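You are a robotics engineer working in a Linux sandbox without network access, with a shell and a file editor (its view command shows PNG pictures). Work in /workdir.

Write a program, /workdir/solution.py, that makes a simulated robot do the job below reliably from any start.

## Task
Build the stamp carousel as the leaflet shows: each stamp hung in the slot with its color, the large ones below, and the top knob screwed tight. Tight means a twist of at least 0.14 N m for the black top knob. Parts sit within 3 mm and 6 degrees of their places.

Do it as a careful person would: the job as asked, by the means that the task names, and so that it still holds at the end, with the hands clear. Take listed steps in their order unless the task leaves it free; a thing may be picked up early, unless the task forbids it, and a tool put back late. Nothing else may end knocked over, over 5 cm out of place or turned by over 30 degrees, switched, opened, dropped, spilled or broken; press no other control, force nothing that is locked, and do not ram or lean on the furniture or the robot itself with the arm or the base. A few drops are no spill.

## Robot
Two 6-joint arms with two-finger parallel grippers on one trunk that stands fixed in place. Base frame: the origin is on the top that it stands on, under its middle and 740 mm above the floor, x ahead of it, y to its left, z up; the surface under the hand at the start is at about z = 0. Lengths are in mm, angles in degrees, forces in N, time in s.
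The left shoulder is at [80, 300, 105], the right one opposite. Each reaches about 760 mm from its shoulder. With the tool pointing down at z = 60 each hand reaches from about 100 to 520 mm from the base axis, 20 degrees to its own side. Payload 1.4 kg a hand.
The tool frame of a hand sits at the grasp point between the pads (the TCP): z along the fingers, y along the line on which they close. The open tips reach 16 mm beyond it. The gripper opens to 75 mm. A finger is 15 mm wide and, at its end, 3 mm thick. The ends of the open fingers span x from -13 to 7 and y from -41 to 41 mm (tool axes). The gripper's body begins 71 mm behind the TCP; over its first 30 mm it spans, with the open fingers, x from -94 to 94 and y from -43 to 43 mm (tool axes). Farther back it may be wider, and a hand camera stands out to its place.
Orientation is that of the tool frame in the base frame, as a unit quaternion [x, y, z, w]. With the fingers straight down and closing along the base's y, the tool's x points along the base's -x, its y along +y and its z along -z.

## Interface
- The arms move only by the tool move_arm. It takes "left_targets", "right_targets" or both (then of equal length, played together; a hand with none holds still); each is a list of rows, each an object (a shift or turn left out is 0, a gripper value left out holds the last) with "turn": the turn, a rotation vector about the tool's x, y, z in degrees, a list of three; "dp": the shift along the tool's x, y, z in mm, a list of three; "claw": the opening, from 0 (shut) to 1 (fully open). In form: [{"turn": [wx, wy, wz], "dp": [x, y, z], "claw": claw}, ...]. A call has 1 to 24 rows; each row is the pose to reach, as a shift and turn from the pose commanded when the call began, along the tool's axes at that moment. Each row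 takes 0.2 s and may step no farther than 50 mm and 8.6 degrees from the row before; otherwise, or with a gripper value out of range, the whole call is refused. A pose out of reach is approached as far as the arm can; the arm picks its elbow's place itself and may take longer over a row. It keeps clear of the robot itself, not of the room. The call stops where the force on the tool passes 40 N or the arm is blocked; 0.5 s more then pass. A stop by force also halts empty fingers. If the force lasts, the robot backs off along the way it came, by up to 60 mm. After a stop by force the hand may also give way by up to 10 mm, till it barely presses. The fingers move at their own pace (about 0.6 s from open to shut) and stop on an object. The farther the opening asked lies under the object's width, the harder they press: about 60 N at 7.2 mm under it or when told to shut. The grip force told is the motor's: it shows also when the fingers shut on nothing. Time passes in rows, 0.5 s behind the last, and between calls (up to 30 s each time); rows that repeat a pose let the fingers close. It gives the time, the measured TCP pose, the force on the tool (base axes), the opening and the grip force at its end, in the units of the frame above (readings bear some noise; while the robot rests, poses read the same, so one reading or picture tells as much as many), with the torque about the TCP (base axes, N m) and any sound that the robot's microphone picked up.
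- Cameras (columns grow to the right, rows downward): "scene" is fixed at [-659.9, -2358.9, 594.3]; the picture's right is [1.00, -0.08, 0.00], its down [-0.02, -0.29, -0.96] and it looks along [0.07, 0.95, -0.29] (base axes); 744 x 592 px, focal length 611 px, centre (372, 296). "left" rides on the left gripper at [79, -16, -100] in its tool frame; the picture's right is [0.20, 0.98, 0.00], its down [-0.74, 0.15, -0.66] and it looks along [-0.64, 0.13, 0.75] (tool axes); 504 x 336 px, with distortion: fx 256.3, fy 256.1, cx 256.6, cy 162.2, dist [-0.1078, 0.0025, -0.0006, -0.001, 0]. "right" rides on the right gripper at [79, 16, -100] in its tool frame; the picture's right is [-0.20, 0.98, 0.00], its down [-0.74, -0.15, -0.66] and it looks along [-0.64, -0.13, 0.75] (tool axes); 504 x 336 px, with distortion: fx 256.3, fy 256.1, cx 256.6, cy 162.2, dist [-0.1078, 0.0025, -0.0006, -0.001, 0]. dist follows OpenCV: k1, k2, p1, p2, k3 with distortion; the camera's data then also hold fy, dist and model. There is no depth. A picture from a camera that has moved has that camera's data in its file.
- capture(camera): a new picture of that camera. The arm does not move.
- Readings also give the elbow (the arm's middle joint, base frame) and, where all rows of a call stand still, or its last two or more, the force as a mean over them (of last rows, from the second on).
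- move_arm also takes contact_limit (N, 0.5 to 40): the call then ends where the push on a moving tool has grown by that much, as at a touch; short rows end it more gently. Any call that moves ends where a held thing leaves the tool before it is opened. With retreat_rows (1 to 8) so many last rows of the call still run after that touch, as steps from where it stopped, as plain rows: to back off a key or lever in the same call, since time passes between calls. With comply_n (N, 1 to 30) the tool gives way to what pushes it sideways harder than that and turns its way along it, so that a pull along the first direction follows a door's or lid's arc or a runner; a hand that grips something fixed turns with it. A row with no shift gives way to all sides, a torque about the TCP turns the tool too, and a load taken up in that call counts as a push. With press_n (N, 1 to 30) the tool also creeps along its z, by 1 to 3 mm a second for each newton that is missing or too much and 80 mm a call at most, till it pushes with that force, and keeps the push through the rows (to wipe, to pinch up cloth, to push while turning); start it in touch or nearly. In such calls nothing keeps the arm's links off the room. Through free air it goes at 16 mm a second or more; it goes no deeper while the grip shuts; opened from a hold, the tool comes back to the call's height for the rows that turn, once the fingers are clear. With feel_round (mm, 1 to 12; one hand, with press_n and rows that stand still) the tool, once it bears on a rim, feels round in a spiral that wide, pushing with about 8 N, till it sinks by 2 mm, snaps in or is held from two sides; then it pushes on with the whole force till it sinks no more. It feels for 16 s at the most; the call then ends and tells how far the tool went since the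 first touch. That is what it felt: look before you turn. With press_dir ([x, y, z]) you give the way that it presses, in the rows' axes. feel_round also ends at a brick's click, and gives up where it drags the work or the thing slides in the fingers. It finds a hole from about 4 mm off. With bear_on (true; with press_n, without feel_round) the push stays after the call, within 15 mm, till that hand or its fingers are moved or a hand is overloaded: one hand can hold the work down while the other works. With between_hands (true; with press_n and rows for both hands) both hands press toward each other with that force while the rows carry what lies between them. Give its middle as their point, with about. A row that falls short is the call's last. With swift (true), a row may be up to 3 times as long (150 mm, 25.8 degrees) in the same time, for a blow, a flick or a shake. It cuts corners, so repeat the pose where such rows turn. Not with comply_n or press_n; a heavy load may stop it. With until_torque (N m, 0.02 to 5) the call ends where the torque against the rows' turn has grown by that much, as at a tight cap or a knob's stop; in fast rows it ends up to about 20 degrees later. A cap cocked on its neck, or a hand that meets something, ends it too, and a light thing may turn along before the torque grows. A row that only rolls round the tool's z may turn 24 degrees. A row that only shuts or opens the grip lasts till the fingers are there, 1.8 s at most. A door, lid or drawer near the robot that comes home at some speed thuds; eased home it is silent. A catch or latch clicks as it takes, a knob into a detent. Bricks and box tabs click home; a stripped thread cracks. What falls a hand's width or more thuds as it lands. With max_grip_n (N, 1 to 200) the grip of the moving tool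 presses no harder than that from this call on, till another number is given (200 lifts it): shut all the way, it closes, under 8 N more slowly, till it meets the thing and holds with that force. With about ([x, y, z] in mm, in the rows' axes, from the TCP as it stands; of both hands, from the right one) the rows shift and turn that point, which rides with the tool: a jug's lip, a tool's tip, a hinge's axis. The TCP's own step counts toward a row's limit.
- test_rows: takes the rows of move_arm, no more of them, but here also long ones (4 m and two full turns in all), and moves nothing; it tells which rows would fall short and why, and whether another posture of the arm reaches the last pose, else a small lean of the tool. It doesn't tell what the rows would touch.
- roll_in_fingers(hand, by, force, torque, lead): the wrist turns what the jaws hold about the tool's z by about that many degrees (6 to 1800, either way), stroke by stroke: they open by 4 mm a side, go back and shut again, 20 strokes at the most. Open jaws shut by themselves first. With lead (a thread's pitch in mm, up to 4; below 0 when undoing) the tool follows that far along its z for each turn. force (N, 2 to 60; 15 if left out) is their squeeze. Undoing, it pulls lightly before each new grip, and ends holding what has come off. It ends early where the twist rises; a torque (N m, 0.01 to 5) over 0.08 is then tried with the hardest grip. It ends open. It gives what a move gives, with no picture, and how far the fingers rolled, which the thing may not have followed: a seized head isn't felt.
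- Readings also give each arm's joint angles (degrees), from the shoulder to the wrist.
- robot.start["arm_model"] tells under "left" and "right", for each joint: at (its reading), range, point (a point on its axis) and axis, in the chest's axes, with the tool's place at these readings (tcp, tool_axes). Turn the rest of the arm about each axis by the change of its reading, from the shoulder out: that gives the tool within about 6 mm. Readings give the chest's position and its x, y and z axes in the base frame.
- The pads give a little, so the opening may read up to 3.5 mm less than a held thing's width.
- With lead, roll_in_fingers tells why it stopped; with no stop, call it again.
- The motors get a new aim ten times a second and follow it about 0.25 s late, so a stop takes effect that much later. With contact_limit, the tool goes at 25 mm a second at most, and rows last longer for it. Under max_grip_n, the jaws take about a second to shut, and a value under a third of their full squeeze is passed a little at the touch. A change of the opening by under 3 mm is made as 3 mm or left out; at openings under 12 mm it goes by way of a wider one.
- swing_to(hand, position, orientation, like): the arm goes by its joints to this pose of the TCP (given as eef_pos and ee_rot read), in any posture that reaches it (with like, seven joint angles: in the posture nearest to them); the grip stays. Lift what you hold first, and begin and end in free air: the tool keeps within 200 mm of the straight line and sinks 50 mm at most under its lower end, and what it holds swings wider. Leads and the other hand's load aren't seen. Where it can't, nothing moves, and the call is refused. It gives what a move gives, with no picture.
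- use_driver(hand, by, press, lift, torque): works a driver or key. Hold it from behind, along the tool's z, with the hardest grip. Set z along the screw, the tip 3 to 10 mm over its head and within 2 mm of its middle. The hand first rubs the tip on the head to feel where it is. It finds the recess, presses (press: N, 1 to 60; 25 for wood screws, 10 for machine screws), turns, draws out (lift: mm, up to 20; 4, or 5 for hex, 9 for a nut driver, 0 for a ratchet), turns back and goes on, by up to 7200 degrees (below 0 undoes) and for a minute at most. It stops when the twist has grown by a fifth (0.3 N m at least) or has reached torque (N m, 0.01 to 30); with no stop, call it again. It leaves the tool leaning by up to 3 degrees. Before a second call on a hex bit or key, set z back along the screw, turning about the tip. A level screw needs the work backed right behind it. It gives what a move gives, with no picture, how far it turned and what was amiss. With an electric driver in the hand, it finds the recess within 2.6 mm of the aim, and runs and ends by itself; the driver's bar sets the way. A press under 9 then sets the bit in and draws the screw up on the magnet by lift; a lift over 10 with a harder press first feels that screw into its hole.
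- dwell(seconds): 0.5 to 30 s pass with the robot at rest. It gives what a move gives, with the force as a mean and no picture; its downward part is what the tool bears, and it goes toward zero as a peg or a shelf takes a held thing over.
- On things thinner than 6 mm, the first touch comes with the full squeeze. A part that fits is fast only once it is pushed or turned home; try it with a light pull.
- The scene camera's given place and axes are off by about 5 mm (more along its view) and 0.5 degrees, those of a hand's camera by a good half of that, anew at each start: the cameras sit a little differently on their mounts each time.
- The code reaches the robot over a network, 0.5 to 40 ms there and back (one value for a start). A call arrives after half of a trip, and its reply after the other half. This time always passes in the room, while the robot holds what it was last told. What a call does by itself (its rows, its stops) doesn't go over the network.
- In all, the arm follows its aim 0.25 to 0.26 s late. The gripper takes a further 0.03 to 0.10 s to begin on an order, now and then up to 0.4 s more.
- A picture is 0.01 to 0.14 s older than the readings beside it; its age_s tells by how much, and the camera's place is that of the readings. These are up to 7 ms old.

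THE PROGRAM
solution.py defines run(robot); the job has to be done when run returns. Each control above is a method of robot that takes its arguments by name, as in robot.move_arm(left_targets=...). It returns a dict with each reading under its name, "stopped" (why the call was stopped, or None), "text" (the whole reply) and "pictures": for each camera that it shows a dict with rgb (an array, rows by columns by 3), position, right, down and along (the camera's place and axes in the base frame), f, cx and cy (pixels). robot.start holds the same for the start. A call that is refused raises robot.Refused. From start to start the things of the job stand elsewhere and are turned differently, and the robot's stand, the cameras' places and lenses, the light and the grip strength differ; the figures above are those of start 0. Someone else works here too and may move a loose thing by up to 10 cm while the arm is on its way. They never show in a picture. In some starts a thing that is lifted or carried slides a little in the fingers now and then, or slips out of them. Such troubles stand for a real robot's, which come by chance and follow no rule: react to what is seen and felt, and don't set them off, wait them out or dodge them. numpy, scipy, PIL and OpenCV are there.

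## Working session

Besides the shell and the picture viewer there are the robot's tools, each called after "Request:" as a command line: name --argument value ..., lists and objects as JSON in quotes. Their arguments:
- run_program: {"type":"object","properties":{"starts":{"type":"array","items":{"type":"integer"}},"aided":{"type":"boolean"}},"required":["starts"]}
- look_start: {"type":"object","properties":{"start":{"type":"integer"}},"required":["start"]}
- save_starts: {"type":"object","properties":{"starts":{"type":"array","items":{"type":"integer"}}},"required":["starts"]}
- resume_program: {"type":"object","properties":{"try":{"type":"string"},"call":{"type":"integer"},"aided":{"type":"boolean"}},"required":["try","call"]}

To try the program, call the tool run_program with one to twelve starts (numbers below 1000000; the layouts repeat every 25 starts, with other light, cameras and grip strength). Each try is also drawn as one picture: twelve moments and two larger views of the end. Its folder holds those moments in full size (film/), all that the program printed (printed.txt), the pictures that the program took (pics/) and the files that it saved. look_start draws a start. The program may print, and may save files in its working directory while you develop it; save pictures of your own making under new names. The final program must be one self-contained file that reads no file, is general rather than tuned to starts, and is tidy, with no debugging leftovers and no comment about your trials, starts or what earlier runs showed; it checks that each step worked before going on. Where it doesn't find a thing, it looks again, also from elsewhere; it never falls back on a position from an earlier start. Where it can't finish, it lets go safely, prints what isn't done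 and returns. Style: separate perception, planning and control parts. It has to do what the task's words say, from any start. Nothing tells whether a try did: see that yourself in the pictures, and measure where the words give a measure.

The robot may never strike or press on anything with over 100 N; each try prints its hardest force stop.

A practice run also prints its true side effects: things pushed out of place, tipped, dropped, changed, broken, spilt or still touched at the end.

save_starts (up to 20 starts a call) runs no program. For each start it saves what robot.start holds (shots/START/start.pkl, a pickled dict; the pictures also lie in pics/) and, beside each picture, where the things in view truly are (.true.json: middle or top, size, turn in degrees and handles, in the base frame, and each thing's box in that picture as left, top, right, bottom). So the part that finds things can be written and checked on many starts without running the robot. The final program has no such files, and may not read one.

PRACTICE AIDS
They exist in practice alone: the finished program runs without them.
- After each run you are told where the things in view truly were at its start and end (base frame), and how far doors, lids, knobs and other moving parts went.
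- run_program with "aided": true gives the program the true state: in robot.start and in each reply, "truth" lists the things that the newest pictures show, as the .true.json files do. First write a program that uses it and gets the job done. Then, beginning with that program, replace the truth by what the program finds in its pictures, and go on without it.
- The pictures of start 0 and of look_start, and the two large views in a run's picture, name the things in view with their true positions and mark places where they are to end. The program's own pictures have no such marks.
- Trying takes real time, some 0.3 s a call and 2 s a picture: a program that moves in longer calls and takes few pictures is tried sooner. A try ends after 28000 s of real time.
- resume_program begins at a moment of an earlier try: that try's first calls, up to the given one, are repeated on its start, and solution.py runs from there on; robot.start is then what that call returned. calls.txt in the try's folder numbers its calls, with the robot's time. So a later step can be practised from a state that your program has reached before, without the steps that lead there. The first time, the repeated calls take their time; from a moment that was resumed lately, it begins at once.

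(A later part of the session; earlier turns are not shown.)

```bash
cd /workdir; cat src/l_skills.py
```

```text
# ======================================================================================
# Control: what the hands can do. Each skill checks its result and raises Trouble otherwise.
# ======================================================================================

class Hands:
    """Moving, looking, taking and leaving."""

    def __init__(self, robot):
        self.robot, self.scene = robot, Scene()
        self.arms = {hand: Arm(robot, hand, model) for hand, model in self.scene.map.models.items()}
        self.planner, self.active = Planner(self.scene, self.arms), None

    def look(self, arm, reply=None):
        picture = (reply or self.robot.capture(camera=arm.hand))["pictures"][arm.hand]
        return View(picture, arm.model, arm.joints, arm.sense, arm.opening)

    def drive(self, arm, joints, end):
        if arm is not self.active:
            self.active = arm
            arm.synchronize()
        route = self.planner.route(arm, joints) if joint_room(joints) > 0.5 else None
        if route is None:
            raise Trouble("no clear way")
        arm.follow(route, end=end)

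    def park(self, arm):
        if abs(arm.joints - parked(arm.hand)).max() > 6:
            self.drive(arm, parked(arm.hand), "roughly")

    def travel(self, arm, tool, end="rest"):
        """Brings the tool to a pose through free air, with the other arm out of the way."""
        self.park(next(other for other in self.arms.values() if other is not arm))
        self.planner.last = (arm.hand, tool)
        self.drive(arm, arm.model.joints(tool), end)

    def look_from(self, hand, tool):
        self.arms[hand].grip(SHUT)
        self.travel(self.arms[hand], tool, "roughly")
        return self.look(self.arms[hand])

    def look_closely(self, point, facing=None):
        """A close picture of a point, each time from another side."""
        view = self.look_from(*self.planner.close_look(point, facing))
        self.planner.shun()
        return view

    def has_hold(self, arm, part):
        return abs(arm.opening - GRIPS[part.kind].width) < 3.5

    def close_on(self, arm, part, pose):
        """Grips the part that is at this pose."""
        grip = GRIPS[part.kind]
        arm.grip(0, grip.force)
        if not self.has_hold(arm, part):
            arm.grip(grip.narrow_opening)
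            raise Trouble(f"the fingers missed the {part}")
        offset = inverse(arm.pose) @ pose
        part.place = Attached(arm, shifted(offset, apply(offset, [grip.height * UP])[0] * [0, -1, 0]))
        part.fitted, arm.friction.payload = False, grip.weight

    def look_at_held(self, arm, part, shape=None):
        """A picture in which the part's seat in the fingers has been measured anew."""
        view = self.look(arm)
        if not self.has_hold(arm, part):
            raise Trouble(f"the {part} left the fingers")
        self.scene.measure_held(view, part, shape)
        return view

    def release(self, arm, opening):
        self.scene.settle(self.scene.held_by(arm))
        arm.friction.payload = 0.0
        arm.grip(opening)

    def notice_loss(self, arm):
        """Tells whether the arm has just lost what it held."""
        part = self.scene.held_by(arm)
        if part and not self.has_hold(arm, part):
            self.release(arm, GRIPS[part.kind].narrow_opening)
            return True
        return False

    @contextmanager
    def way_out(self, arm, *poses):
        """Leaves a narrow place through these poses if something goes wrong in it."""
        try:
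            yield
        except Trouble:
            if self.notice_loss(arm):
                poses = [shifted(arm.pose, max(poses[-1][2, 3] - arm.pose[2, 3], 15) * UP)]
            arm.slide(*poses, end="roughly")
            raise

    def look_down_way(self, arm, tool, way):
        """Looks at the table under the tool's pose from as high on the way up as shows it."""
        slant, rise = WAYS[way][:2]
        poses = lifted(tool, slant, np.linspace(rise, min(rise, 27), 4))
        sights = apply(inverse(poses @ arm.model.mount), [tool[:3, 3] * [1, 1, 0]])[:, 0]
        arm.slide(poses[np.argmax(np.r_[-sights[:-1, 1] < 0.56 * sights[:-1, 2], True])], speed=20)
        return self.look(arm)

    def confirm(self, view, part):
        """The pose of a resting part in this picture; if it is not there, it is sought in it."""
        self.scene.review(view, skip=part)
        pose = self.scene.measure(view, part)
        if pose is None:
            part.lost = not self.scene.refind([view], part, 125, 0.66)
            raise Trouble(f"the {part} is not where it was")
        return pose

    def take(self, step):
        arm, part = self.arms[step.hand], step.part
        slant, rise = WAYS[step.way][:2]
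        arm.grip(GRIPS[part.kind].opening)
        self.travel(arm, lifted(step.pose @ step.grasp, slant, rise), "roughly")
        pose = self.confirm(self.look_down_way(arm, step.pose @ step.grasp, step.way), part)
        if gap(pose, step.pose)[1] > 25:
            raise Trouble(f"the {part} faces another way")
        tool = pose @ step.grasp
        self.planner.last = (arm.hand, tool)
        part.taken.append((arm.hand, step.grasp))
        with self.way_out(arm, lifted(tool, slant, rise)):
            arm.slide(lifted(tool, slant, min(rise, 20)), tool)
            if gap(arm.pose, tool)[0] > 2:
                arm.slide(tool)
            if gap(arm.pose, tool)[0] > 4.5:
                raise Trouble(f"the fingers did not get round the {part}")
            self.close_on(arm, part, pose)
            arm.slide(lifted(tool, slant, rise), speed=16, end="roughly")
        self.look_at_held(arm, part)

    def leave(self, step):
        arm, part = self.arms[step.hand], step.part
        slant, rise = WAYS[step.way][:2]
        self.travel(arm, lifted(step.pose @ step.grasp, slant, rise), "roughly")
        self.scene.review(self.look_at_held(arm, part))
        if self.scene.is_taken(step.pose[:3, 3], room=part.shape.radius + 4):
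            raise Trouble("the place is not free")
        tool = min((step.pose @ turn @ inverse(part.place.offset) for turn in standing(0, 0, 0, [0, 180])),
                   key=lambda tool: gap(tool, arm.pose)[1])
        self.planner.last = (arm.hand, tool)
        with self.way_out(arm, lifted(tool, slant, rise)):
            arm.slide(lifted(tool, slant, rise), lifted(tool, slant, 8), speed=16, end="roughly")
            arm.slide(shifted(tool, -2 * UP), speed=4, end="touch")
            if part.pose[2, 3] > step.pose[2, 3] + 3:
                raise Trouble(f"the {part} did not come down to the table")
            self.release(arm, GRIPS[part.kind].opening)
            self.confirm(self.look_down_way(arm, tool, step.way), part)
        arm.slide(lifted(tool, slant, rise), speed=20, end="roughly")


class Fitter(Hands):
    """Putting parts on the post, hanging stamps and screwing the knob."""

    def __init__(self, robot):
        super().__init__(robot)
        self.post_shifts = {hand: np.zeros(2) for hand in SIDES}

    def feel_for_post(self, arm, part, tool_at):
        """Taps the part on the post's tip, each time where the post is likeliest, until it slips on."""
        spots = self.scene.pose[:2, 3] + self.post_shifts[arm.hand] + table_grid((-9, 9.1), (-9, 9.1), 0.5)[..., :2]
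        odds = (1 + np.sum((spots - spots.mean((0, 1))) ** 2, -1) / 5) ** -1.5
        for attempt in range(40):
            spot = spots[least(-cv2.GaussianBlur(odds, (0, 0), 2))]
            arm.slide(tool_at(spot, POST_TOP + 8), tool_at(spot, POST_TOP + 3), speed=5)
            tried = part.pose[:2, 3]
            arm.slide(tool_at(spot, POST_TOP - 9), speed=2.5, end="push")
            if part.pose[2, 3] < POST_TOP - 1.2 and self.is_caught(arm, part):
                self.post_shifts[arm.hand] = part.pose[:2, 3] - self.scene.pose[:2, 3]
                return part.pose[:2, 3]
            odds *= 1 - 0.85 * np.exp(-(np.linalg.norm(spots - tried, axis=-1) / 1.6) ** 4)
            arm.slide(tool_at(spot, POST_TOP + 8), speed=5, end="touch")
            self.look_at_held(arm, part)
        raise Trouble(f"the {part} did not go on the post")

    def is_caught(self, arm, part):
        """Whether the post keeps the part from being moved sideways."""
        middle, reached = arm.pose, []
        for shift in (6, -6):
            arm.slide(middle @ standing(0, shift), speed=4, end="push")
            reached.append(part.pose[:3, 3])
        arm.slide(shifted(middle, np.mean(reached, 0) - (middle @ part.place.offset)[:3, 3]), speed=4, end="touch")
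        return np.linalg.norm(reached[0] - reached[1]) < 6

    def lower(self, arm, part, lowest):
        """Leads a part down the post. Drag bends the soft wrist forward, which would make the part
        jam, so the hand keeps a little behind the post, and more so after a jam."""
        behind = arm.pose[:3, :3] @ (TOOL_OFFSET + WRIST / 2 * UP) * [-0.01, -0.01, 0]
        goal, jams = shifted(arm.pose, behind), 0
        while jams < 3:
            height = part.pose[2, 3]
            drop = min(height - lowest + 1, 12 + POST_TOP - height, 45)
            goal[2, 3] = arm.pose[2, 3] - drop
            arm.slide(goal, speed=7, end="touch")
            miss = arm.pose[:3, 3] - goal[:3, 3]
            if miss[2] > 7:
                jams += 1
                goal = shifted(goal, behind * (-3 if jams == 2 else 1) + (miss[2] + 4) * UP)
                arm.slide(goal, speed=5, end="touch")
            elif height - drop < lowest:
                return
            else:
                goal = shifted(goal, miss / 2)

    def thread(self, step):
        arm, part, yaw, lowest = self.arms[step.hand], step.part, yaw_of(step.pose), step.pose[2, 3]

        def tool_at(spot, height):
            return standing(*spot, height, yaw) @ inverse(part.place.offset)

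        self.travel(arm, tool_at(self.scene.pose[:2, 3], POST_HOVER))
        self.look_at_held(arm, part)
        above = arm.pose
        with self.way_out(arm, above):
            post = self.feel_for_post(arm, part, tool_at)
            if part.kind == "knob":
                self.screw(arm, part, post, part.pose[2, 3], -55, 5)
                above = shifted(arm.pose, 25 * UP)
            else:
                self.lower(arm, part, lowest)
                self.look_at_held(arm, part)
                if part.pose[2, 3] > min(lowest + 15, POST_TOP - 8):
                    raise Trouble(f"the {part} sticks on the post")
            self.release(arm, GRIPS[part.kind].opening)
            if part.kind not in WHEELS:
                part.fitted = self.scene.measure_threaded(self.look(arm), part)
        arm.slide(above, speed=20, end="roughly")

    def inspect(self, part):
        """Looks whether a part that was let go on the post sits at its place."""
        for attempt in range(3):
            view = self.look_closely(part.centre)
            part.fitted = (self.scene.measure_wheel if part.kind in WHEELS else self.scene.measure_threaded)(view, part)
            if part.fitted:
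                return
        part.lost = True
        raise Trouble(f"the {part} is not on the post")

    def slot_tool(self, stamp, out, up):
        """The tool's pose at which the held stamp is that far out of its slot and above its seat."""
        return self.scene.seat_of(stamp, out, up) @ inverse(stamp.place.offset)

    def look_at_slot(self, arm, stamp, out, up):
        """The twist from its seat to the stamp that is held about there, as a new picture shows them."""
        wheel = self.scene.wheel_for(stamp)
        view = self.look_at_held(arm, stamp, hung_shape(wheel.kind, out, up))
        if not self.scene.measure_wheel(view, wheel) and out > 0:
            raise Trouble("the wheel is not to be seen")
        return self.scene.miss_of(stamp)

    def hang(self, step):
        arm = self.arms[step.hand]
        self.travel(arm, self.slot_tool(step.part, *SLOT_HOVER), "roughly")
        self.insert(arm, step.part)

    def insert(self, arm, stamp):
        """Lines a held stamp up at the mouth of its slot, where all of it can be seen, and hangs it."""
        play = neck_play(self.scene.wheel_for(stamp).kind)
        with self.way_out(arm, self.slot_tool(stamp, *SLOT_HOVER)):
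            for attempt in range(4):
                arm.slide(self.slot_tool(stamp, SLOT_MOUTH, play))
                miss = self.look_at_slot(arm, stamp, SLOT_MOUTH, play)
                if abs(miss[0]) > 25 or abs(miss[5]) > 30:
                    raise Trouble(f"the slot of the {stamp} is elsewhere")
                if abs(miss[0]) < 4 and abs(miss[5]) < 8:
                    break
        with self.way_out(arm, self.slot_tool(stamp, SLOT_MOUTH, play), self.slot_tool(stamp, *SLOT_HOVER)):
            arm.slide(*(self.slot_tool(stamp, *where) for where in ((SLOT_MOUTH - 8, play), (5, play), SLOT_END)),
                      speed=5, end="touch")
        self.seat(arm, stamp)

    def seat(self, arm, stamp):
        """Sets down a stamp that is held over the end of its slot, and looks how it hangs."""
        play = neck_play(self.scene.wheel_for(stamp).kind)
        with self.way_out(arm, *(self.slot_tool(stamp, *where) for where in ((5, play), (SLOT_MOUTH, play), SLOT_HOVER))):
            miss = self.look_at_slot(arm, stamp, *SLOT_END)
            if abs(miss[0]) > 5 or abs(miss[1]) > 9:
                raise Trouble(f"the {stamp} is not in its slot")
            arm.slide(self.slot_tool(stamp, SLOT_END[0], 3), self.slot_tool(stamp, SLOT_END[0], 0), speed=3, end="touch")
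        self.release(arm, GRIPS[stamp.kind].narrow_opening)
        arm.slide(shifted(arm.pose, 28 * UP), end="roughly")
        try:
            view = self.look_from(*self.planner.side_look(stamp))
        except Trouble:
            view = self.look(arm)
        self.check_hung(view, stamp)

    def check_hung(self, view, stamp):
        """Tells whether the picture shows a stamp in its slot, and notes if it hangs well there."""
        seen = self.scene.measure_wheel(view, self.scene.wheel_for(stamp)) and self.scene.measure_hung(view, stamp)
        miss = self.scene.miss_of(stamp)
        stamp.fitted = seen and max(-miss[1] / 1.9, abs(miss[5]) / 3.6) < 1 + 0.15 * stamp.reseated
        return seen

    def turn(self, step):
        """Takes hold of a hanging stamp, leads the wheel round by it, and hangs it anew."""
        arm, stamp, wheel = self.arms[step.hand], step.part, self.scene.wheel_for(step.part)

        def grasp():
            return frame(self.scene.seat_of(stamp)[:3, :3], stamp.pose[:3, 3]) @ step.grasp

        arm.grip(GRIPS[stamp.kind].narrow_opening)
        self.travel(arm, shifted(grasp(), 28 * UP))
        if not self.check_hung(self.look(arm), stamp):
            stamp.lost = not any(self.check_hung(self.look_closely(stamp.centre), stamp) for attempt in range(2))
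            raise Trouble(f"the {stamp} was not to be seen in its slot")
        if stamp.fitted and not step.angle:
            return
        stamp.reseated += not step.angle
        with self.way_out(arm, shifted(grasp(), 28 * UP)):
            arm.slide(shifted(grasp(), 20 * UP), grasp())
            self.close_on(arm, stamp, stamp.pose)
        post, angles = self.scene.pose, np.linspace(0, step.angle, int(abs(step.angle) / 5) + 1)
        turns = post @ standing(0, 0, 0, angles) @ inverse(post)
        arc = turns @ self.slot_tool(stamp, *SLOT_LEAD) if step.angle else ()
        try:
            arm.slide(*arc, turns[-1] @ self.slot_tool(stamp, *SLOT_END), speed=12, end="touch")
        finally:
            turned_by = heading(stamp.centre - post[:3, 3]) - self.planner.slot_heading(stamp)
            wheel.place.offset = standing(0, 0, 0, turned_by) @ wheel.place.offset
            free = self.planner.has_passage(arm.hand, wheel, self.planner.slot_heading(stamp))
            (self.insert if free else self.seat)(arm, stamp)

    def screw(self, arm, knob, axis, height, angle, pace):
        """Turns the held knob about the post, pace degrees a row; tells the angle made and if it resisted."""
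        start, before = inverse(knob.place.offset), yaw_of(knob.pose)
        angles = np.linspace(0, angle, int(abs(angle) / pace) + 2)[1:]
        poses = standing(*axis, height - 1 + PITCH * angles / 360, before + angles) @ start
        try:
            arm.push_through(arm.joints_along(poses), until_torque=0.17)
            resisted = False
        except Stopped:
            resisted = True
        return wrap(yaw_of(knob.pose) - before), resisted

    def twist_harder(self, arm, knob, idle):
        """Leans on the knob in small steps; tells the torque beyond that of turning it freely."""
        start, torque = knob.pose, 0.0
        for angle in np.arange(1.5, 16, 1.5):
            arm.push_through(arm.joints_along((start @ standing(0, 0, 0, -angle) @ inverse(knob.place.offset))[None]))
            torque = max(torque, arm.torque - idle)
            if torque > 0.25:
                break
        return torque

    def tighten(self, knob):
        """Screws the knob down stroke by stroke until it resists with more than the torque asked for."""
        step, grip = self.planner.stroke(knob), GRIPS["knob"]
        if step.cost == np.inf:
            raise Trouble("no hand can turn the knob")
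        arm, idle = self.arms[step.hand], []
        arm.grip(grip.narrow_opening)
        self.travel(arm, shifted(standing(*knob.pose[:3, 3]) @ step.grasp, 28 * UP), "roughly")
        arm.slide(standing(*knob.pose[:3, 3]) @ step.grasp)
        while not knob.tight and len(idle) < 70:
            with self.way_out(arm, shifted(arm.pose, 28 * UP)):
                if not self.scene.measure_threaded(self.look(arm), knob):
                    knob.fitted = False
                    raise Trouble("the knob is not to be seen")
                pose = standing(*knob.pose[:3, 3])
                arm.slide(pose @ step.grasp)
                self.close_on(arm, knob, pose)
                try:
                    pace = 7 if pose[2, 3] > SEATS["knob"] + 3 else 3
                    angle, resisted = self.screw(arm, knob, pose[:2, 3], pose[2, 3], step.angle, pace)
                    if resisted and self.has_hold(arm, knob):
                        torque = self.twist_harder(arm, knob, np.median(idle or [0.14]))
                        knob.tight = torque > 0.19 and pose[2, 3] < SEATS["knob"] + 3
                    idle.append(arm.torque if not resisted else np.median(idle or [0.14]))
                    arm.relax()
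                finally:
                    self.release(arm, grip.narrow_opening)
                    knob.fitted = True
            if not knob.tight:
                arm.slide(*pose @ standing(0, 0, 0, np.linspace(angle, 0, 12)) @ step.grasp, speed=38)
        arm.slide(shifted(arm.pose, 28 * UP), end="roughly")
```

```bash
cd /workdir; cat src/g_space.py
```

```text
# ======================================================================================
# Planning: free space, routes and places to look from
# ======================================================================================

def balls(points, radius):
    return np.concatenate([points, np.broadcast_to(radius, points.shape[:-1])[..., None]], -1)


def hand_balls(hand, opening):
    """The fingers, gripper and camera as balls (x, y, z, radius) in the tool's frame."""
    pieces = [balls(box(np.linspace(-83, -3, 6), np.linspace(-40, 40, 6), [-73]), 12),
              balls(box((-69, -44, -19), (-26, 0, 26), [-102]), 27),
              balls(np.array([[22, 0, -116], [42, -5, -116], [62, -10, -116]]) * [1, SIDES[hand], 1], 14),
              balls(np.array([[87, -17 * SIDES[hand], -110]]), 27)]
    for z in (14.5, 9, 2, -7, -18, -31, -45, -54):
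        back, radius = np.interp(z, FINGER[:, 0], FINGER[:, 1]), np.interp(z, FINGER[:, 0], FINGER[:, 2]) / 2
        x = np.linspace(back + radius, FINGER_EDGE - radius, int((FINGER_EDGE - back) / (6 + radius)) + 1)
        pieces.append(balls(box(x, np.array([-1, 1]) * (opening / 2 + radius), [z]), radius))
    return np.concatenate(pieces)


def arm_balls(points):
    """Balls along the arm from the middle of the upper arm to the wrist."""
    shares = np.array([[3, 3, 0, 0], [1.5, 4.5, 0, 0], [0, 6, 0, 0], [0, 5, 1, 0], [0, 4, 2, 0], [0, 3, 3, 0],
                       [0, 2, 4, 0], [0, 1, 5, 0], [0, 0, 6, 0], [0, 0, 3, 3], [0, 0, 0, 6]]) / 6
    return balls(shares @ points, 46)


def own_room(joints, hand):
    """The room between a hand and its own arm's base plate and upper arm. The robot stops the hand
    well short of them, at a room of about 7."""
    spheres = np.array([(-56, 0, -59, 67), (82, -18.5 * SIDES[hand], -120, 19), (-4.5, 52, -61, 20), (-4.5, -52, -61, 20),
                        (1, 41, -5, 13.5), (1, -41, -5, 13.5)])
    points, tools = links(joints)
    centres = apply(tools, spheres[:, :3])
    room = []
    for start, end, radius in ((*box([2], (-71, 71), [46]), 37.5), (points[:, None, 0], points[:, None, 1], 46)):
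        share = np.clip(np.sum((centres - start) * (end - start), -1) / np.sum((end - start) ** 2, -1), 0, 1)
        room.append(np.linalg.norm(centres - start - share[..., None] * (end - start), axis=-1) - spheres[:, 3] - radius)
    return 7 + np.min(room, (0, 2)) / 2


def base_room(x, y, z):
    """The distance to the nearer of the arms' bases, each a box on the table."""
    base = arm_base("left")[:3, 3]
    beyond = abs(x - base[0]) - 38, abs(abs(y) - base[1]) - 102, z - 68
    return np.sqrt(sum(np.maximum(axis, 0) ** 2 for axis in beyond))


@dataclass
class Bench:
    """The bounds of the work: its sides, the leaflets that lean back from a line in front and end
    on the left, and the edge beyond which other work lies flat on the table to the right."""
    sides: tuple
    front: float = 540.0
    leaflets_end: float = np.inf
    other_work: float = -np.inf

    def room(self, x, y, z):
        ahead = np.maximum(0.88 * (self.front + 0.5 * z - x), y - self.leaflets_end)
        beside = np.minimum(y - self.sides[0], self.sides[1] - y)
        return np.minimum(np.minimum(ahead, beside), np.maximum(y - self.other_work, z - 32))


class Space:
    """What an arm has to keep clear of: upright columns, the arms' bases, the bench's bounds and a floor."""

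    FAR, TIP_GRACE = 30.0, 11.0

    def __init__(self, model, columns, bench, floor=0.0):
        self.model, self.bench, self.floor = model, bench, floor
        self.columns = np.array(columns, np.float32)

    def around(self, spheres):
        """The clearance, up to FAR, of each set of balls in a stack."""
        x, y, z, radius = np.moveaxis(spheres.astype(np.float32), -1, 0)
        free = np.minimum((np.minimum(self.bench.room(x, y, z), base_room(x, y, z)) - radius).min(-1), self.FAR)
        low = np.stack([(axis - radius).min(-1) for axis in (x, y, z)], -1)[:, None] - self.FAR
        high = np.stack([(axis + radius).max(-1) for axis in (x, y, z)], -1)[:, None] + self.FAR
        cx, cy, size, bottom, top = self.columns.T
        close = np.all((low < np.c_[cx + size, cy + size, top]) & (high > np.c_[cx - size, cy - size, bottom]), -1)
        for index in np.flatnonzero(close.any(0)):
            near = close[:, index]
            beside = np.hypot(x[near] - cx[index], y[near] - cy[index]) - size[index]
            beyond = np.maximum(bottom[index] - z[near], z[near] - top[index])
            distance = np.hypot(np.maximum(beside, 0), np.maximum(beyond, 0))
            distance += np.minimum(np.maximum(beside, beyond), 0) - radius[near]
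            free[near] = np.minimum(free[near], distance.min(-1))
        return free

    def rooms(self, joints, opening, load=None):
        """For each setting of the joints: the room around the arm and the points that it carries,
        and their height. The fingertips count as higher than they are, as they have to reach down."""
        free, height = np.full((2, len(joints)), -99.0)
        local = hand_balls(self.model.hand, opening)
        valid = np.flatnonzero(joint_room(joints) > 0.5)
        for some in np.split(valid, np.arange(500, len(valid), 500)) if len(valid) else ():
            points, tools = self.model.links(joints[some])
            hand = balls(apply(tools, local[:, :3]), local[:, 3])
            height[some] = np.min(hand[..., 2] - local[:, 3] + self.TIP_GRACE * (local[:, 2] > -10), -1)
            free[some] = np.min([self.around(hand), self.around(arm_balls(points)),
                                 own_room(joints[some], self.model.hand)], 0)
            if load is not None:
                carried = apply(tools, load)
                height[some] = np.minimum(height[some], carried[..., 2].min(-1))
                free[some] = np.minimum(free[some], self.around(balls(carried, 0)))
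        return free, height

    def clearance(self, joints, opening):
        free, height = self.rooms(joints, opening)
        return np.minimum(free, height - self.floor)

    def costs(self, tools, opening):
        """For each sequence of tool poses: how awkward it is, and infinity where it is not possible."""
        joints = self.model.joints(tools)
        room = joint_ease(joints).min(-1)
        free = np.zeros(room.shape)
        free[room > 3] = self.clearance(joints[room > 3].reshape(-1, 6), opening).reshape(-1, tools.shape[-3]).min(1)
        costs = 7 * np.clip(1 - room / 15, 0, 1) ** 4 + 4 * np.clip(1 - free / 14, 0, 1) ** 2
        costs += np.sum((abs(joints[..., 4:]).max(-2) / [80, 160]) ** 2, -1)
        return np.where(free > 3, costs, np.inf)


def joint_ease(joints):
    """The joints' room to their limits, where a stretched elbow counts as a limit too."""
    return np.minimum(joint_room(joints), np.nan_to_num((joints[..., 2] - FOREARM_BEND) ** 2 / 60, nan=-90))


def joint_line(start, goal):
    return np.linspace(start, goal, int(abs(goal - start) @ JOINT_LEVERS / 22) + 2)


def find_route(space, start, goal, opening, load=None, margin=22.0):
    """A clear path of the joints, or None. Trees grow from both ends, mostly upward, until they meet."""
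    tightest, lowest = space.rooms(np.array([start, goal]), opening, load)
    places = links(np.array([start, goal]))[1][:, :3, 3]

    def farthest(a, b):
        """How far the line from a to b is clear. Near the ends, room and height need only grow."""
        line = joint_line(a, b)[1:]
        away = np.linalg.norm(links(line)[1][:, None, :3, 3] - places, axis=2)
        free, height = space.rooms(line, opening, load)
        clear = ((free >= np.minimum(margin, (tightest - 1.5 + 0.15 * away).min(1)))
                 & (height >= np.minimum(space.floor + margin, (lowest - 3 + 0.2 * away).min(1))))
        return b if clear.all() else line[clear.argmin() - 2] if clear.argmin() > 1 else None

    def grow(branches, target):
        branch = min(branches, key=lambda branch: np.linalg.norm((branch[-1] - target) * JOINT_LEVERS))
        tip = farthest(branch[-1], target)
        if tip is not None:
            branches.append(branch + [tip])
        return tip

    def shortened(stops):
        stops = [a + (b - a) * share for a, b in zip(stops, stops[1:]) for share in (0, 0.33, 0.67)] + [goal]
        path, at = [start], 0
        while at < len(stops) - 1:
            at = next((to for to in range(len(stops) - 1, at, -1) if farthest(stops[at], stops[to]) is stops[to]), at + 1)
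            path.extend(joint_line(path[-1], stops[at])[1:])
        return np.array(path[1:])

    chance, trees = np.random.default_rng(0), ([[start]], [[goal]])
    if farthest(start, goal) is goal:
        return joint_line(start, goal)[1:]
    for attempt in range(200):
        side = attempt % 2
        target = trees[side][chance.integers(len(trees[side]))][-1] + chance.uniform(8, 40) * chance.normal(
            [0, -0.7, -0.2, -0.3, 0, 0], [0.6, 0.6, 0.7, 0.6, 0.3, 0.4])
        tip = grow(trees[side], np.clip(target, JOINT_LOW + 4, JOINT_HIGH - 4))
        if tip is not None and grow(trees[1 - side], tip) is tip:
            return shortened(trees[0][-1] + trees[1][-1][-2::-1])
    return None


def high_lookouts():
    """Settings of the joints that hold the hand above the tallest thing of the kit."""
    raised = solve_joints(np.array([tool_pose((reach, 0, 265), 0, tilt)
                                    for reach, tilt in ((230, 29), (310, 29), (390, 33), (470, 47))]))
    turns = [(swivel, 0, 0, 0, sway, roll) for swivel in range(-90, 91, 15) for sway in (-25, 0, 25)
             for roll in (-110, -60, 0, 60, 110)]
    return (raised[:, None] + np.array(turns)).reshape(-1, 6)


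def choose_lookouts(space, view, points, need, most):
    """Lookouts that together show each point as often as is needed, and the need that is left."""
    settings = high_lookouts()
    settings = settings[space.clearance(settings, SHUT) > 22]
    quality = sight_quality(view, space.model.camera(settings), points)
    chosen = []
    while len(chosen) < most and len(settings):
        gains = np.minimum(quality, need).sum(1)
        best = gains.argmax()
        if gains[best] < 0.015 * len(points):
            break
        chosen.append(settings[best])
        need = np.maximum(need - quality[best], 0)
        quality[abs(settings - settings[best]).max(1) < 28] = 0
    return sorted(chosen, key=lambda joints: (joints[5], joints[0])), need
```

```bash
cd /workdir; cat src/h_plan.py
```

```text
# ======================================================================================
# Planning: which hand takes which part, how, and where it takes it
# ======================================================================================

class Trouble(Exception):
    """A step did not work; the caller may try again."""


@dataclass
class Grip:
    """How a kind of part is held. The point pad of the tool meets its axis at that height, or higher
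    if the fingertips would come under floor. Then its width, the squeeze (N) and its weight (kg)."""
    pad: tuple
    height: float
    floor: float
    width: float
    force: float
    weight: float

    @property
    def opening(self):
        return self.width + 21

    @property
    def narrow_opening(self):
        return self.width + 13

    @property
    def grasps(self):
        """The tool in the part's frame, for each of the headings and tilts."""
        tools = tool_pose(np.zeros(3), HEADINGS[:, None], TILTS) @ frame(position=np.negative(self.pad))
        lowest = apply(tools, finger_hulls(0)[0])[..., 2].min(-1)
        return shifted(tools, np.maximum(self.height, self.floor + 1.5 - lowest)[..., None] * UP)


GRIPS = {"large stamp": Grip((1, 0, 9), 55, 44.6, 21.6, 20, 0.015),
         "small stamp": Grip((1, 0, 9), 49, 38.6, 17.6, 20, 0.01),
         "long sleeve": Grip((0, 0, 6), 54, 0, 20.5, 25, 0.015),
         "short sleeve": Grip((0, 0, 6), 32, 0, 20.5, 25, 0.01),
         "large wheel": Grip((0, 0, 7), 22, PLATE_TOP, 22, 40, 0.07),
         "small wheel": Grip((0, 0, 7), 22, PLATE_TOP, 22, 40, 0.05),
         "collar": Grip((3, 0, 13), 5, 0, 25.2, 25, 0.037),
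         "knob": Grip((0, 0, 1), 21, 0, 28.3, 40, 0.02)}
HEADINGS = np.arange(0, 360, 10.0)
TILTS = np.array([-45, -30, -15, 0, 12, 25, 33, 40, 46, 52, 60.0])
SIDE_TILTS = np.array([-42, -38, -34, -30, -15, 0, 15, 28, 33, 38, 42.0])
HANDY_TILTS = np.where((TILTS >= 0) & (TILTS < 45), ((TILTS - 25) / 18) ** 2, np.inf)
# Straight ways up from the table: their slant, their rise and their cost.
WAYS = ((0, 74, 0), (-0.6, 74, 0.6), (0.6, 74, 0.6), (-1.3, 74, 1.3), (0.6, 32, 2), (-0.6, 32, 2), (1.8, 24, 2.5))
# At its slot, a stamp is led from that far out and up (hover) by the mouth to over the end.
SLOT_HOVER, SLOT_MOUTH, SLOT_END = (56, 40), 37.0, (-0.8, 4)
# A stamp that leads the wheel round bears on it lightly, so that the others do not rattle.
SLOT_LEAD = (3, -2)
ROUTE_FLOOR, POST_HOVER, TURN_STEP = 64.0, POST_TOP + 14, 15
CAROUSEL_RADIUS, NEIGHBOURHOOD = 96.0, 140.0
MAST = [(0, 0, 55, 0, 75), (-42, 0, 56, 0, 1500)]
FINISHED = [turned("", (88, 40), (88, 107)).points, turned("", (71, 120), (71, 182)).points]


def side_grasps(kind, rest):
    """The tool in the frame of a part that lies on its side: its middle is between the fingertips."""
    middle = apply(rest, [SHAPES[kind].middle * UP])[0]
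    return inverse(rest) @ tool_pose(middle, [[0], [180]], SIDE_TILTS).reshape(-1, 4, 4) @ frame(position=(-1, 0, -11))


def spun(grasps, rest=np.eye(4)):
    """A row of these grasps for each heading to which a part that rests in this way may be turned."""
    return inverse(rest) @ standing(0, 0, 0, HEADINGS[:, None]) @ rest @ grasps


def first_row(costs):
    return np.where(HEADINGS[:, None] == 0, costs, np.inf)


def lifted(tools, slant, rise):
    """The tools risen, and moved along the gap between their jaws by slant for each mm of that."""
    along = unit(np.cross(tools[..., :3, 1], UP))
    return shifted(tools, np.asarray(rise)[..., None] * (UP + slant * along))


def aimed_tools(point, headings, tilts, distances):
    """The tool pointing at a point from each of these headings, tilts and distances."""
    tools = tool_pose(point, np.reshape(headings, (-1, 1, 1)), np.reshape(tilts, (-1, 1)))
    return (tools @ standing(0, 0, np.negative(distances))).reshape(-1, 4, 4)


def neck_play(wheel):
    """How far a stamp is raised in its slot for the plate to be in the middle of its neck."""
    return (STAMPS[CARRIES[wheel]][3] - FLARE_TOP - PLATE_TOP) / 2


def parked(hand):
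    return np.array([20.0 * SIDES[hand], -38, 100, 80, 0, 0])


@dataclass
class Step:
    """One thing to do with a part: to "take" it, to bring it to the "table", the "post" or its "slot",
    or to "turn" the wheel by it. pose is where it is or is to go, way one of WAYS."""
    cost: float
    action: str = ""
    hand: str = ""
    part: Part = None
    grasp: np.ndarray = None
    pose: np.ndarray = None
    way: int = 0
    angle: float = 0.0


def cheapest(steps):
    return min(steps, key=lambda step: step.cost, default=Step(np.inf))


def least(costs):
    return np.unravel_index(np.argmin(costs), costs.shape)


@dataclass
class Hold:
    """The ways in which a hand can take a part; or how it holds it, turned to each heading."""
    hand: str
    part: Part
    grasps: np.ndarray
    costs: np.ndarray
    ways: np.ndarray = None

    def step(self, later, action, **where):
        """The first step of the best way, given what each grasp will cost later on."""
        index = least(self.costs + later)
        cost = (self.costs + later)[index]
        if self.ways is None:
            return Step(cost, action, self.hand, self.part, self.grasps[0, 0], **where)
        return Step(cost, "take", self.hand, self.part, self.grasps[index], self.part.pose, self.ways[index])


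class Planner:
    """Chooses steps by their costs, which grow as a pose gets cramped or awkward."""

    SWITCH, REPEAT, TURN, RELAY = 0.4, 1.2, 1.5, 4.5

    def __init__(self, scene, arms):
        self.scene, self.arms = scene, arms
        self.first_spread = [arm.pose[1, 3] for arm in arms.values()]
        self.shunned, self.last, self.wanted = [], (None, None), None

    @property
    def hands(self):
        return [hand for hand, arm in self.arms.items() if self.scene.map.knows(arm.model)]

    @property
    def bench(self):
        if not self.scene.one("foot"):
            spread = self.first_spread + [part.pose[1, 3] for part in self.scene.parts]
            return Bench((min(spread) - 140, max(spread) + 140))
        x, y = self.scene.pose[:2, 3]
        return Bench((y - 900, y + 635), x + 210, y + 265, y - 378)

    def space(self, hand, ignore=(), more=(), floor=0.0, other_joints=None):
        """The room of a hand among the parts, the robot's own pieces and more hulls."""
        other = next(arm for arm in self.arms.values() if arm.hand != hand)
        points, tool = other.model.links(parked(other.hand) if other_joints is None else other_joints)
        foot = np.vstack([apply(arm_base(other.hand), box([0], (-60, 0, 60), [34])), np.linspace(*points[:2], 5)[:2]])
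        body = np.vstack([balls(foot, 50), arm_balls(points),
                          balls(apply(tool, [[-44, 0, -90], [-10, 0, -20], [87, 0, -110]]), 60)])
        columns = [(x, y, radius, z - radius, z + radius) for x, y, z, radius in body] + MAST
        hulls = [hull for part in self.scene.parts if part not in ignore and not part.lost for hull in part.hulls]
        return Space(self.arms[hand].model, columns + [column(hull) for hull in [*hulls, *more]], self.bench, floor)

    def shun(self):
        """Makes the pose that a hand last went to costly, so that the next try is a different one."""
        self.shunned.append(self.last)

    def penalties(self, hand, tools):
        added = np.zeros(tools.shape[:-2])
        for pose in (pose for which, pose in self.shunned if which == hand):
            near = np.linalg.norm(tools[..., :2, 3] - pose[:2, 3], axis=-1) < 70
            added += 1.5 * near * (np.sum(tools[..., :3, :3] * pose[:3, :3], (-1, -2)) > 1 + 2 * np.cos(22 * RAD))
        return added

    def table_costs(self, hand, part, pose, grasps, built=False, without=None):
        """The cost of each grasp for taking a part at this pose or leaving it there, and the number
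        of its way up. With built, the carousel counts as finished."""
        space = self.space(hand, [part, without], [apply(self.scene.pose, hull) for hull in FINISHED] * built)
        opening, tools, load = GRIPS[part.kind].opening, pose @ grasps, apply(pose, part.shape.cloud)
        space.bench.other_work = min(space.bench.other_work, load[:, 1].min() - 25)
        level = abs(tools[..., 2, 1]) < 0.15
        below = np.full(level.shape, np.inf)
        below[level] = space.costs(tools[level][:, None], opening)
        room = min(8, space.around(balls(load[None], 0))[0] - 1)
        costs, ways = np.full(below.shape, np.inf), np.zeros(below.shape, int)
        for number, (slant, rise, extra) in enumerate(WAYS):
            open_ = costs > below + extra + 0.3
            start = tools[open_][:, None]
            poses = lifted(start, slant, rise * np.array([0.3, 0.65, 1]))
            cost = np.maximum(below[open_], space.costs(poses, opening)) + extra
            carried = load + (poses - start)[..., None, :3, 3]
            cost[space.around(balls(carried.reshape(len(cost), 3 * len(load), 3), 0)) < room] = np.inf
            ways[open_] = np.where(cost < costs[open_], number, ways[open_])
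            costs[open_] = np.minimum(cost, costs[open_])
        return costs + self.penalties(hand, tools) + 4 * np.maximum(tools[..., 2, 0], 0) ** 2, ways

    def post_costs(self, hand, part, grasps):
        """The cost of each grasp for putting a part on the post, and the height at which to let go."""
        seat = SEATS[part.kind]
        heights = np.linspace(POST_HOVER, seat, int((POST_HOVER - seat) / 14) + 2)
        tools = (self.scene.pose @ standing(0, 0, heights))[:, None, None] @ grasps
        costs = np.maximum.accumulate(self.space(hand, [part]).costs(tools[..., None, :, :], GRIPS[part.kind].opening))
        costs += np.where((heights < POST_TOP - 40) | (heights == seat), (heights - seat) / 9, np.inf)[:, None, None]
        lowest, costs = heights[costs.argmin(0)], costs.min(0) + self.penalties(hand, tools[0])
        if part.kind == "knob":
            costs = np.max([np.roll(costs, shift, 0) for shift in range(7)], 0)
        return costs, lowest

    def slot_costs(self, hand, wheel, angle, grasps):
        """The cost of each grasp for hanging a stamp in the slot that points to this heading."""
        kind, slots = wheel.kind, len(wheel.dots)
        shape, turned = SHAPES[CARRIES[kind]], self.scene.pose @ standing(0, 0, SEATS[kind], angle)
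        hulls = [apply(turned @ slot_pose(kind, slot * 360 / slots), hull)
                 for slot in (-2, -1, 1, 2) for hull in shape.bulk[::3]]
        hulls += [apply(turned, wheel.shape.bulk[0]), apply(turned, wheel.shape.bulk[1] - 13 * UP)]
        own = [part for part in self.scene.all_of(CARRIES[kind]) if not part.resting]
        space = self.space(hand, [wheel, *own], hulls)
        way = turned @ slot_pose(kind, 0, *np.transpose([SLOT_HOVER, (SLOT_MOUTH, neck_play(kind)), (0, 0), (0, 28)]))
        tools = way @ grasps[..., None, :, :]
        costs = space.costs(tools, GRIPS[CARRIES[kind]].narrow_opening) + self.penalties(hand, tools[..., 2, :, :])
        return costs + self.sight_costs(tools[..., 2, :, :] @ space.model.mount, apply(way[2], [shape.middle * UP])[0])

    def has_passage(self, hand, wheel, angle):
        """Whether a stamp has room to come into the slot that points to this heading."""
        kind, play = wheel.kind, neck_play(wheel.kind)
        own = [part for part in self.scene.all_of(CARRIES[kind]) if not part.resting]
        way = slot_pose(kind, 0, *np.transpose([SLOT_HOVER, (SLOT_MOUTH, play), (24, play), (12, play)]))
        points = apply(self.scene.pose @ standing(0, 0, SEATS[kind], angle) @ way, SHAPES[CARRIES[kind]].cloud)
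        return bool(self.space(hand, [wheel, *own]).around(balls(points, 0)).min() > 7)

    def sight_costs(self, cameras, head):
        """How badly each camera pose shows a hanging stamp: too flat, too steep, or from behind the post."""
        rays, post = unit(cameras[..., :3, 3] - head), self.scene.pose[:3, 3] - head
        slope = ((np.arcsin(rays[..., 2]) / RAD - 33) / 16) ** 2
        return np.where(slope < 4, slope, np.inf) + 4 * np.clip(1 - abs(wrap(heading(rays) - heading(post))) / 40, 0, 1)

    def holds(self, parts):
        """The one way in which a part is held now, or else the ways to take any of these."""
        for hand, arm in self.arms.items():
            part = self.scene.held_by(arm)
            if part:
                return [Hold(hand, part, spun(inverse(part.place.offset)), first_row(0))]
        return self.takes(parts)

    def takes(self, parts, **changes):
        holds = []
        for hand, part in itertools.product(self.hands, parts):
            grasps = side_grasps(part.kind, part.place.rest) if part.lying else GRIPS[part.kind].grasps
            costs, ways = self.table_costs(hand, part, part.pose, grasps, **changes)
            if part.lying:
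                grasps, costs, ways = spun(grasps), first_row(costs), ways[None]
            repeats = sum(np.isclose(grasps[..., 2, 0], grasp[2, 0]) for which, grasp in part.taken if which == hand)
            costs = costs + self.REPEAT * np.maximum(repeats - 1, 0) + self.SWITCH * (hand != self.last[0])
            holds.append(Hold(hand, part, grasps, costs, ways))
        return [hold for hold in holds if hold.costs.min() < np.inf]

    def free_spots(self, part, hands, lying=False):
        """Places on the table, well apart, where these hands could leave and take the part."""
        post = self.scene.pose[:2, 3]
        spots = table_grid((140, 470), (post[1] - 370, post[1] + 540), 15).reshape(-1, 3)
        areas = [(post, CAROUSEL_RADIUS + 25)] + [(arm.model.base[:2, 3], 90) for arm in self.arms.values()]
        rooms = [np.linalg.norm(spots[:, :2] - centre, axis=1) - radius for centre, radius in areas]
        rooms += [other.distance(spots) - NEIGHBOURHOOD * (other is self.wanted)
                  for other in self.scene.parts if other is not part and other.resting]
        room = np.minimum(np.min(rooms, 0), self.bench.room(*spots.T)) - (55 if lying else part.shape.radius)
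        merit = np.where(room > 12, np.minimum(room, 55), -np.inf)
        for hand in hands:
            merit -= 0.2 * np.maximum(abs(np.linalg.norm(spots - self.arms[hand].model.base[:3, 3], axis=1) - 330), 70)
        chosen = []
        while len(chosen) < 7 and merit.max() > -np.inf:
            chosen.append(spots[merit.argmax()])
            merit[np.linalg.norm(spots - chosen[-1], axis=1) < 60] = -np.inf
        return chosen

    def relay(self, hold, later, rest=np.eye(4)):
        """The best way by a place on the table; later has, for each hand, the cost of each grasp from there."""
        part, lying, steps = hold.part, lean_of(rest) > 45, []
        grasps = spun(side_grasps(part.kind, rest), rest) if lying else GRIPS[part.kind].grasps
        for taker in (hand for hand in later if later[hand].min() < np.inf):
            for spot in self.free_spots(part, {hold.hand, taker}, lying):
                leaving, ways = self.table_costs(hold.hand, part, standing(*spot) @ rest, spun(hold.grasps[0], rest))
                taking = self.table_costs(taker, part, standing(*spot) @ rest, grasps, built=True)[0]
                for shift, yaw in enumerate(HEADINGS):
                    onward = (np.roll(taking, -shift, 0) + later[taker]).min() + self.RELAY
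                    steps.append(hold.step(np.roll(leaving, -shift, 0) + onward, "table",
                                           pose=standing(*spot, yaw) @ rest, way=ways[shift, 0]))
        return cheapest(steps)

    def lay_down(self, hold):
        """The best way by a place where a part lies so that it can be taken again and stood up."""
        part, steps = hold.part, []
        for rest in [part.place.rest] if part.lying else rests_of(part.kind)[2:]:
            grasps, later = spun(side_grasps(part.kind, rest)), {}
            for hand in self.hands:
                costs = [self.table_costs(hand, part, standing(*spot), grasps)[0] for spot in self.free_spots(part, [hand])]
                later[hand] = first_row(self.RELAY + np.min(costs + [np.full(grasps.shape[:2], np.inf)], (0, 1)))
            steps.append(self.relay(hold, later, rest))
        return cheapest(steps)

    def in_the_way(self, part):
        """Whether the carousel would touch a part, or make it too hard to take."""
        distance = part.distance(self.scene.pose[:3, 3])
        return distance < CAROUSEL_RADIUS or (distance < 2 * CAROUSEL_RADIUS and all(
            hold.costs.min() > 2.7 for hold in self.takes([part], built=True)))

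    def clear_away(self, parts):
        """The next step toward standing one of the parts where it is out of the carousel's way."""
        nearest = min(self.hands, key=lambda hand: gap(self.arms[hand].model.base, self.scene.pose)[0])
        later = {hand: HANDY_TILTS + 2.0 * (hand != nearest) for hand in self.hands}
        holds = self.holds(parts)
        steps = [self.relay(hold, later) for hold in holds]
        if cheapest(steps).cost > 2 * self.RELAY + 1:
            steps += [self.lay_down(hold) for hold in holds if hold.part.lying or hold.ways is None]
        return cheapest(steps)

    def make_way(self, part):
        """The first step toward moving a neighbour that keeps the hands from a part."""
        self.wanted = part
        near = [other for other in self.scene.parts if other.resting and not other.fitted and other is not part
                and part.distance(other.centre) < NEIGHBOURHOOD]
        near.sort(key=lambda other: (not self.takes([part], without=other), part.distance(other.centre)))
        return next((step for other in near if (step := self.clear_away([other])).cost < np.inf), Step(np.inf))

    def thread(self, parts):
        """The next step toward putting the one part in this list on the post."""
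        part, holds, steps = parts[0], self.holds(parts), []
        for hold in holds:
            costs, heights = self.post_costs(hold.hand, part, hold.grasps)
            best = least(costs)
            steps.append(hold.step(costs.min(0), "post", pose=standing(0, 0, heights[best], HEADINGS[best[0]])))
        if cheapest(steps).cost > self.RELAY + 1:
            later = {hand: self.post_costs(hand, part, GRIPS[part.kind].grasps)[0].min(0) for hand in self.hands}
            steps += [self.relay(hold, later) for hold in holds]
        return cheapest(steps)

    def hang(self, stamps):
        """The next step toward hanging one of these stamps: with the wheel as it stands, after
        turning the wheel, or after standing the stamp elsewhere."""
        wheel, holds = self.scene.wheel_for(stamps[0]), self.holds(stamps)
        usual, count = GRIPS[stamps[0].kind].grasps, 360 // TURN_STEP

        @functools.cache
        def table(hand, notch):
            angle = yaw_of(wheel.pose) + notch * TURN_STEP
            return self.slot_costs(hand, wheel, angle, usual), 0 if self.has_passage(hand, wheel, angle) else np.inf

        def hanging(hand, stamp, shift):
            return sum(table(hand, (self.notch(wheel, stamp) + shift) % count))

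        if holds and holds[0].ways is None:
            hold, angle = holds[0], self.slot_heading(holds[0].part)
            steps = [hold.step(self.slot_costs(hold.hand, wheel, angle, hold.grasps), "slot")]
            steps *= self.has_passage(hold.hand, wheel, angle)
        else:
            steps = [hold.step(hanging(hold.hand, hold.part, 0), "slot") for hold in holds]
        if cheapest(steps).cost < self.TURN + 1.5:
            return cheapest(steps)
        turns = self.turns(wheel, lambda hand, notch: table(hand, notch % count)[0])
        for hold, (shift, turn) in itertools.product(holds, turns.items()):
            if shift and hold.ways is not None:
                steps.append(replace(turn, cost=turn.cost + (hold.costs + hanging(hold.hand, hold.part, shift)).min()))
        if cheapest(steps).cost > self.RELAY + 2:
            for hold in holds:
                steps.append(self.relay(hold, {hand: np.min([turn.cost + hanging(hand, hold.part, shift)
                                                             for shift, turn in turns.items()], 0)
                                               for hand in self.hands}))
                if steps[-1].cost < self.RELAY + 4:
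                    break
        return cheapest(steps)

    @staticmethod
    def notch(wheel, stamp):
        """The angle of a stamp's slot on the wheel, in steps of turning."""
        return wheel.dots.index(stamp.color) * 360 // len(wheel.dots) // TURN_STEP

    def slot_heading(self, stamp):
        return heading(self.scene.seat_of(stamp)[:3, 3] - self.scene.pose[:3, 3])

    def turns(self, wheel, table):
        """For each number of notches that the wheel can be turned by its stamps: the first step, at the whole cost."""
        count, grasps = 360 // TURN_STEP, GRIPS[CARRIES[wheel.kind]].grasps
        hung = [stamp for stamp in self.scene.all_of(CARRIES[wheel.kind]) if stamp.fitted]
        best, queue = {0: Step(0.0)}, [0]
        while queue:
            shift = queue.pop(0)
            for hand, stamp, sense in itertools.product(self.hands, hung, (-1, 1)):
                start = self.notch(wheel, stamp) + shift
                costs = table(hand, start)
                for notches in range(sense, 9 * sense, sense):
                    costs = np.maximum(costs, table(hand, start + notches))
                    cost, end = best[shift].cost + self.TURN + 0.5 * costs.min(), (shift + notches) % count
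                    if cost < best.get(end, Step(np.inf)).cost - 0.01:
                        best[end] = replace(best[shift], cost=cost) if shift else Step(
                            cost, "turn", hand, stamp, grasps[least(costs)], angle=notches * TURN_STEP)
                        queue.append(end)
        return best

    def reseat(self, stamp):
        """The best way to take hold of a stamp where it hangs."""
        wheel, grasps = self.scene.wheel_for(stamp), GRIPS[stamp.kind].grasps
        tables = {hand: self.slot_costs(hand, wheel, self.slot_heading(stamp), grasps) for hand in self.hands}
        return cheapest(Step(costs.min(), "turn", hand, stamp, grasps[least(costs)]) for hand, costs in tables.items())

    def stroke(self, knob):
        """The best way to turn the knob: the grasp in the post's frame at which a stroke starts, and its angle."""
        grasps, steps = GRIPS["knob"].grasps, []
        for hand in self.hands:
            tools = self.scene.pose @ standing(0, 0, [SEATS["knob"], POST_HOVER + 12])[None, None] @ grasps[:, :, None]
            costs = self.space(hand, [knob]).costs(tools, GRIPS["knob"].narrow_opening)
            costs += self.penalties(hand, tools[:, :, 0]) + ((TILTS - 36) / 15) ** 2
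            for width in range(4, 12):
                worst = np.max([np.roll(costs, shift, 0) for shift in range(width + 1)], 0)
                steps.append(Step(worst.min() - 0.3 * width, "turn", hand, knob, grasps[least(worst)], angle=-10 * width))
        return cheapest(steps)

    def lookout(self, tools, point, room, sight):
        """The best hand and pose of these for a look at a point; sight prices the rays from there to the camera."""
        best = (np.inf, None, None)
        for hand in self.hands:
            model = self.arms[hand].model
            joints = model.joints(tools)
            free = self.space(hand, floor=ROUTE_FLOOR).clearance(joints, SHUT)
            costs = np.where((free > room) & (joint_ease(joints) > 6), self.penalties(hand, tools), np.inf)
            costs += sight((tools @ model.mount)[:, :3, 3] - point) + self.SWITCH * (hand != self.last[0])
            costs += np.nan_to_num(abs(joints[:, 4:]) / 160).sum(1)
            best = min(best, (costs.min(), hand, tools[costs.argmin()]), key=lambda option: option[0])
        if best[0] == np.inf:
            raise Trouble("no hand can look there")
        return best[1:]

    def close_look(self, point, facing=None):
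        """A hand and the pose of its tool for a close look at the point, if possible along the direction facing."""
        def sight(rays):
            slant = unit(rays)[:, 2] if facing is None else abs(unit(rays) @ facing)
            return abs(np.linalg.norm(rays, axis=1) - 263) / 100 + 3 * abs(slant - 0.8)

        return self.lookout(aimed_tools(point, HEADINGS[::2], (0, 15, 30, 45), (100, 150, 210)), point, 18, sight)

    def side_look(self, stamp):
        """A hand and the pose of its tool for a look under the wheel at the block of a hanging stamp."""
        def sight(rays):
            slope = (np.arcsin(unit(rays)[:, 2]) / RAD - 34) / 8
            aside = abs(wrap(heading(rays) - self.slot_heading(stamp))) / 45
            costs = slope ** 2 + aside ** 2 + np.linalg.norm(rays, axis=1) / 50
            return np.where(aside + 0.5 * np.maximum(slope, 0) < 1.5, costs, np.inf)

        tools = aimed_tools(stamp.centre, HEADINGS, (20, 28, 35, 42, 50), (42, 60, 85))
        return self.lookout(tools, stamp.pose[:3, 3] + 9 * UP, 11, sight)

    def route(self, arm, goal):
        """A clear path of the joints for an arm with what it holds, or None."""
        other = next(other for other in self.arms.values() if other is not arm)
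        part = self.scene.held_by(arm)
        floor = ROUTE_FLOOR if self.scene.one("foot") else POST_TOP + 7
        space = self.space(arm.hand, [part], floor=floor, other_joints=other.joints)
        load = apply(part.place.offset, part.shape.cloud) if part else None
        routes = (find_route(space, arm.joints, goal, arm.opening, load, margin) for margin in (22, 12))
        return next((route for route in routes if route is not None), None)
```

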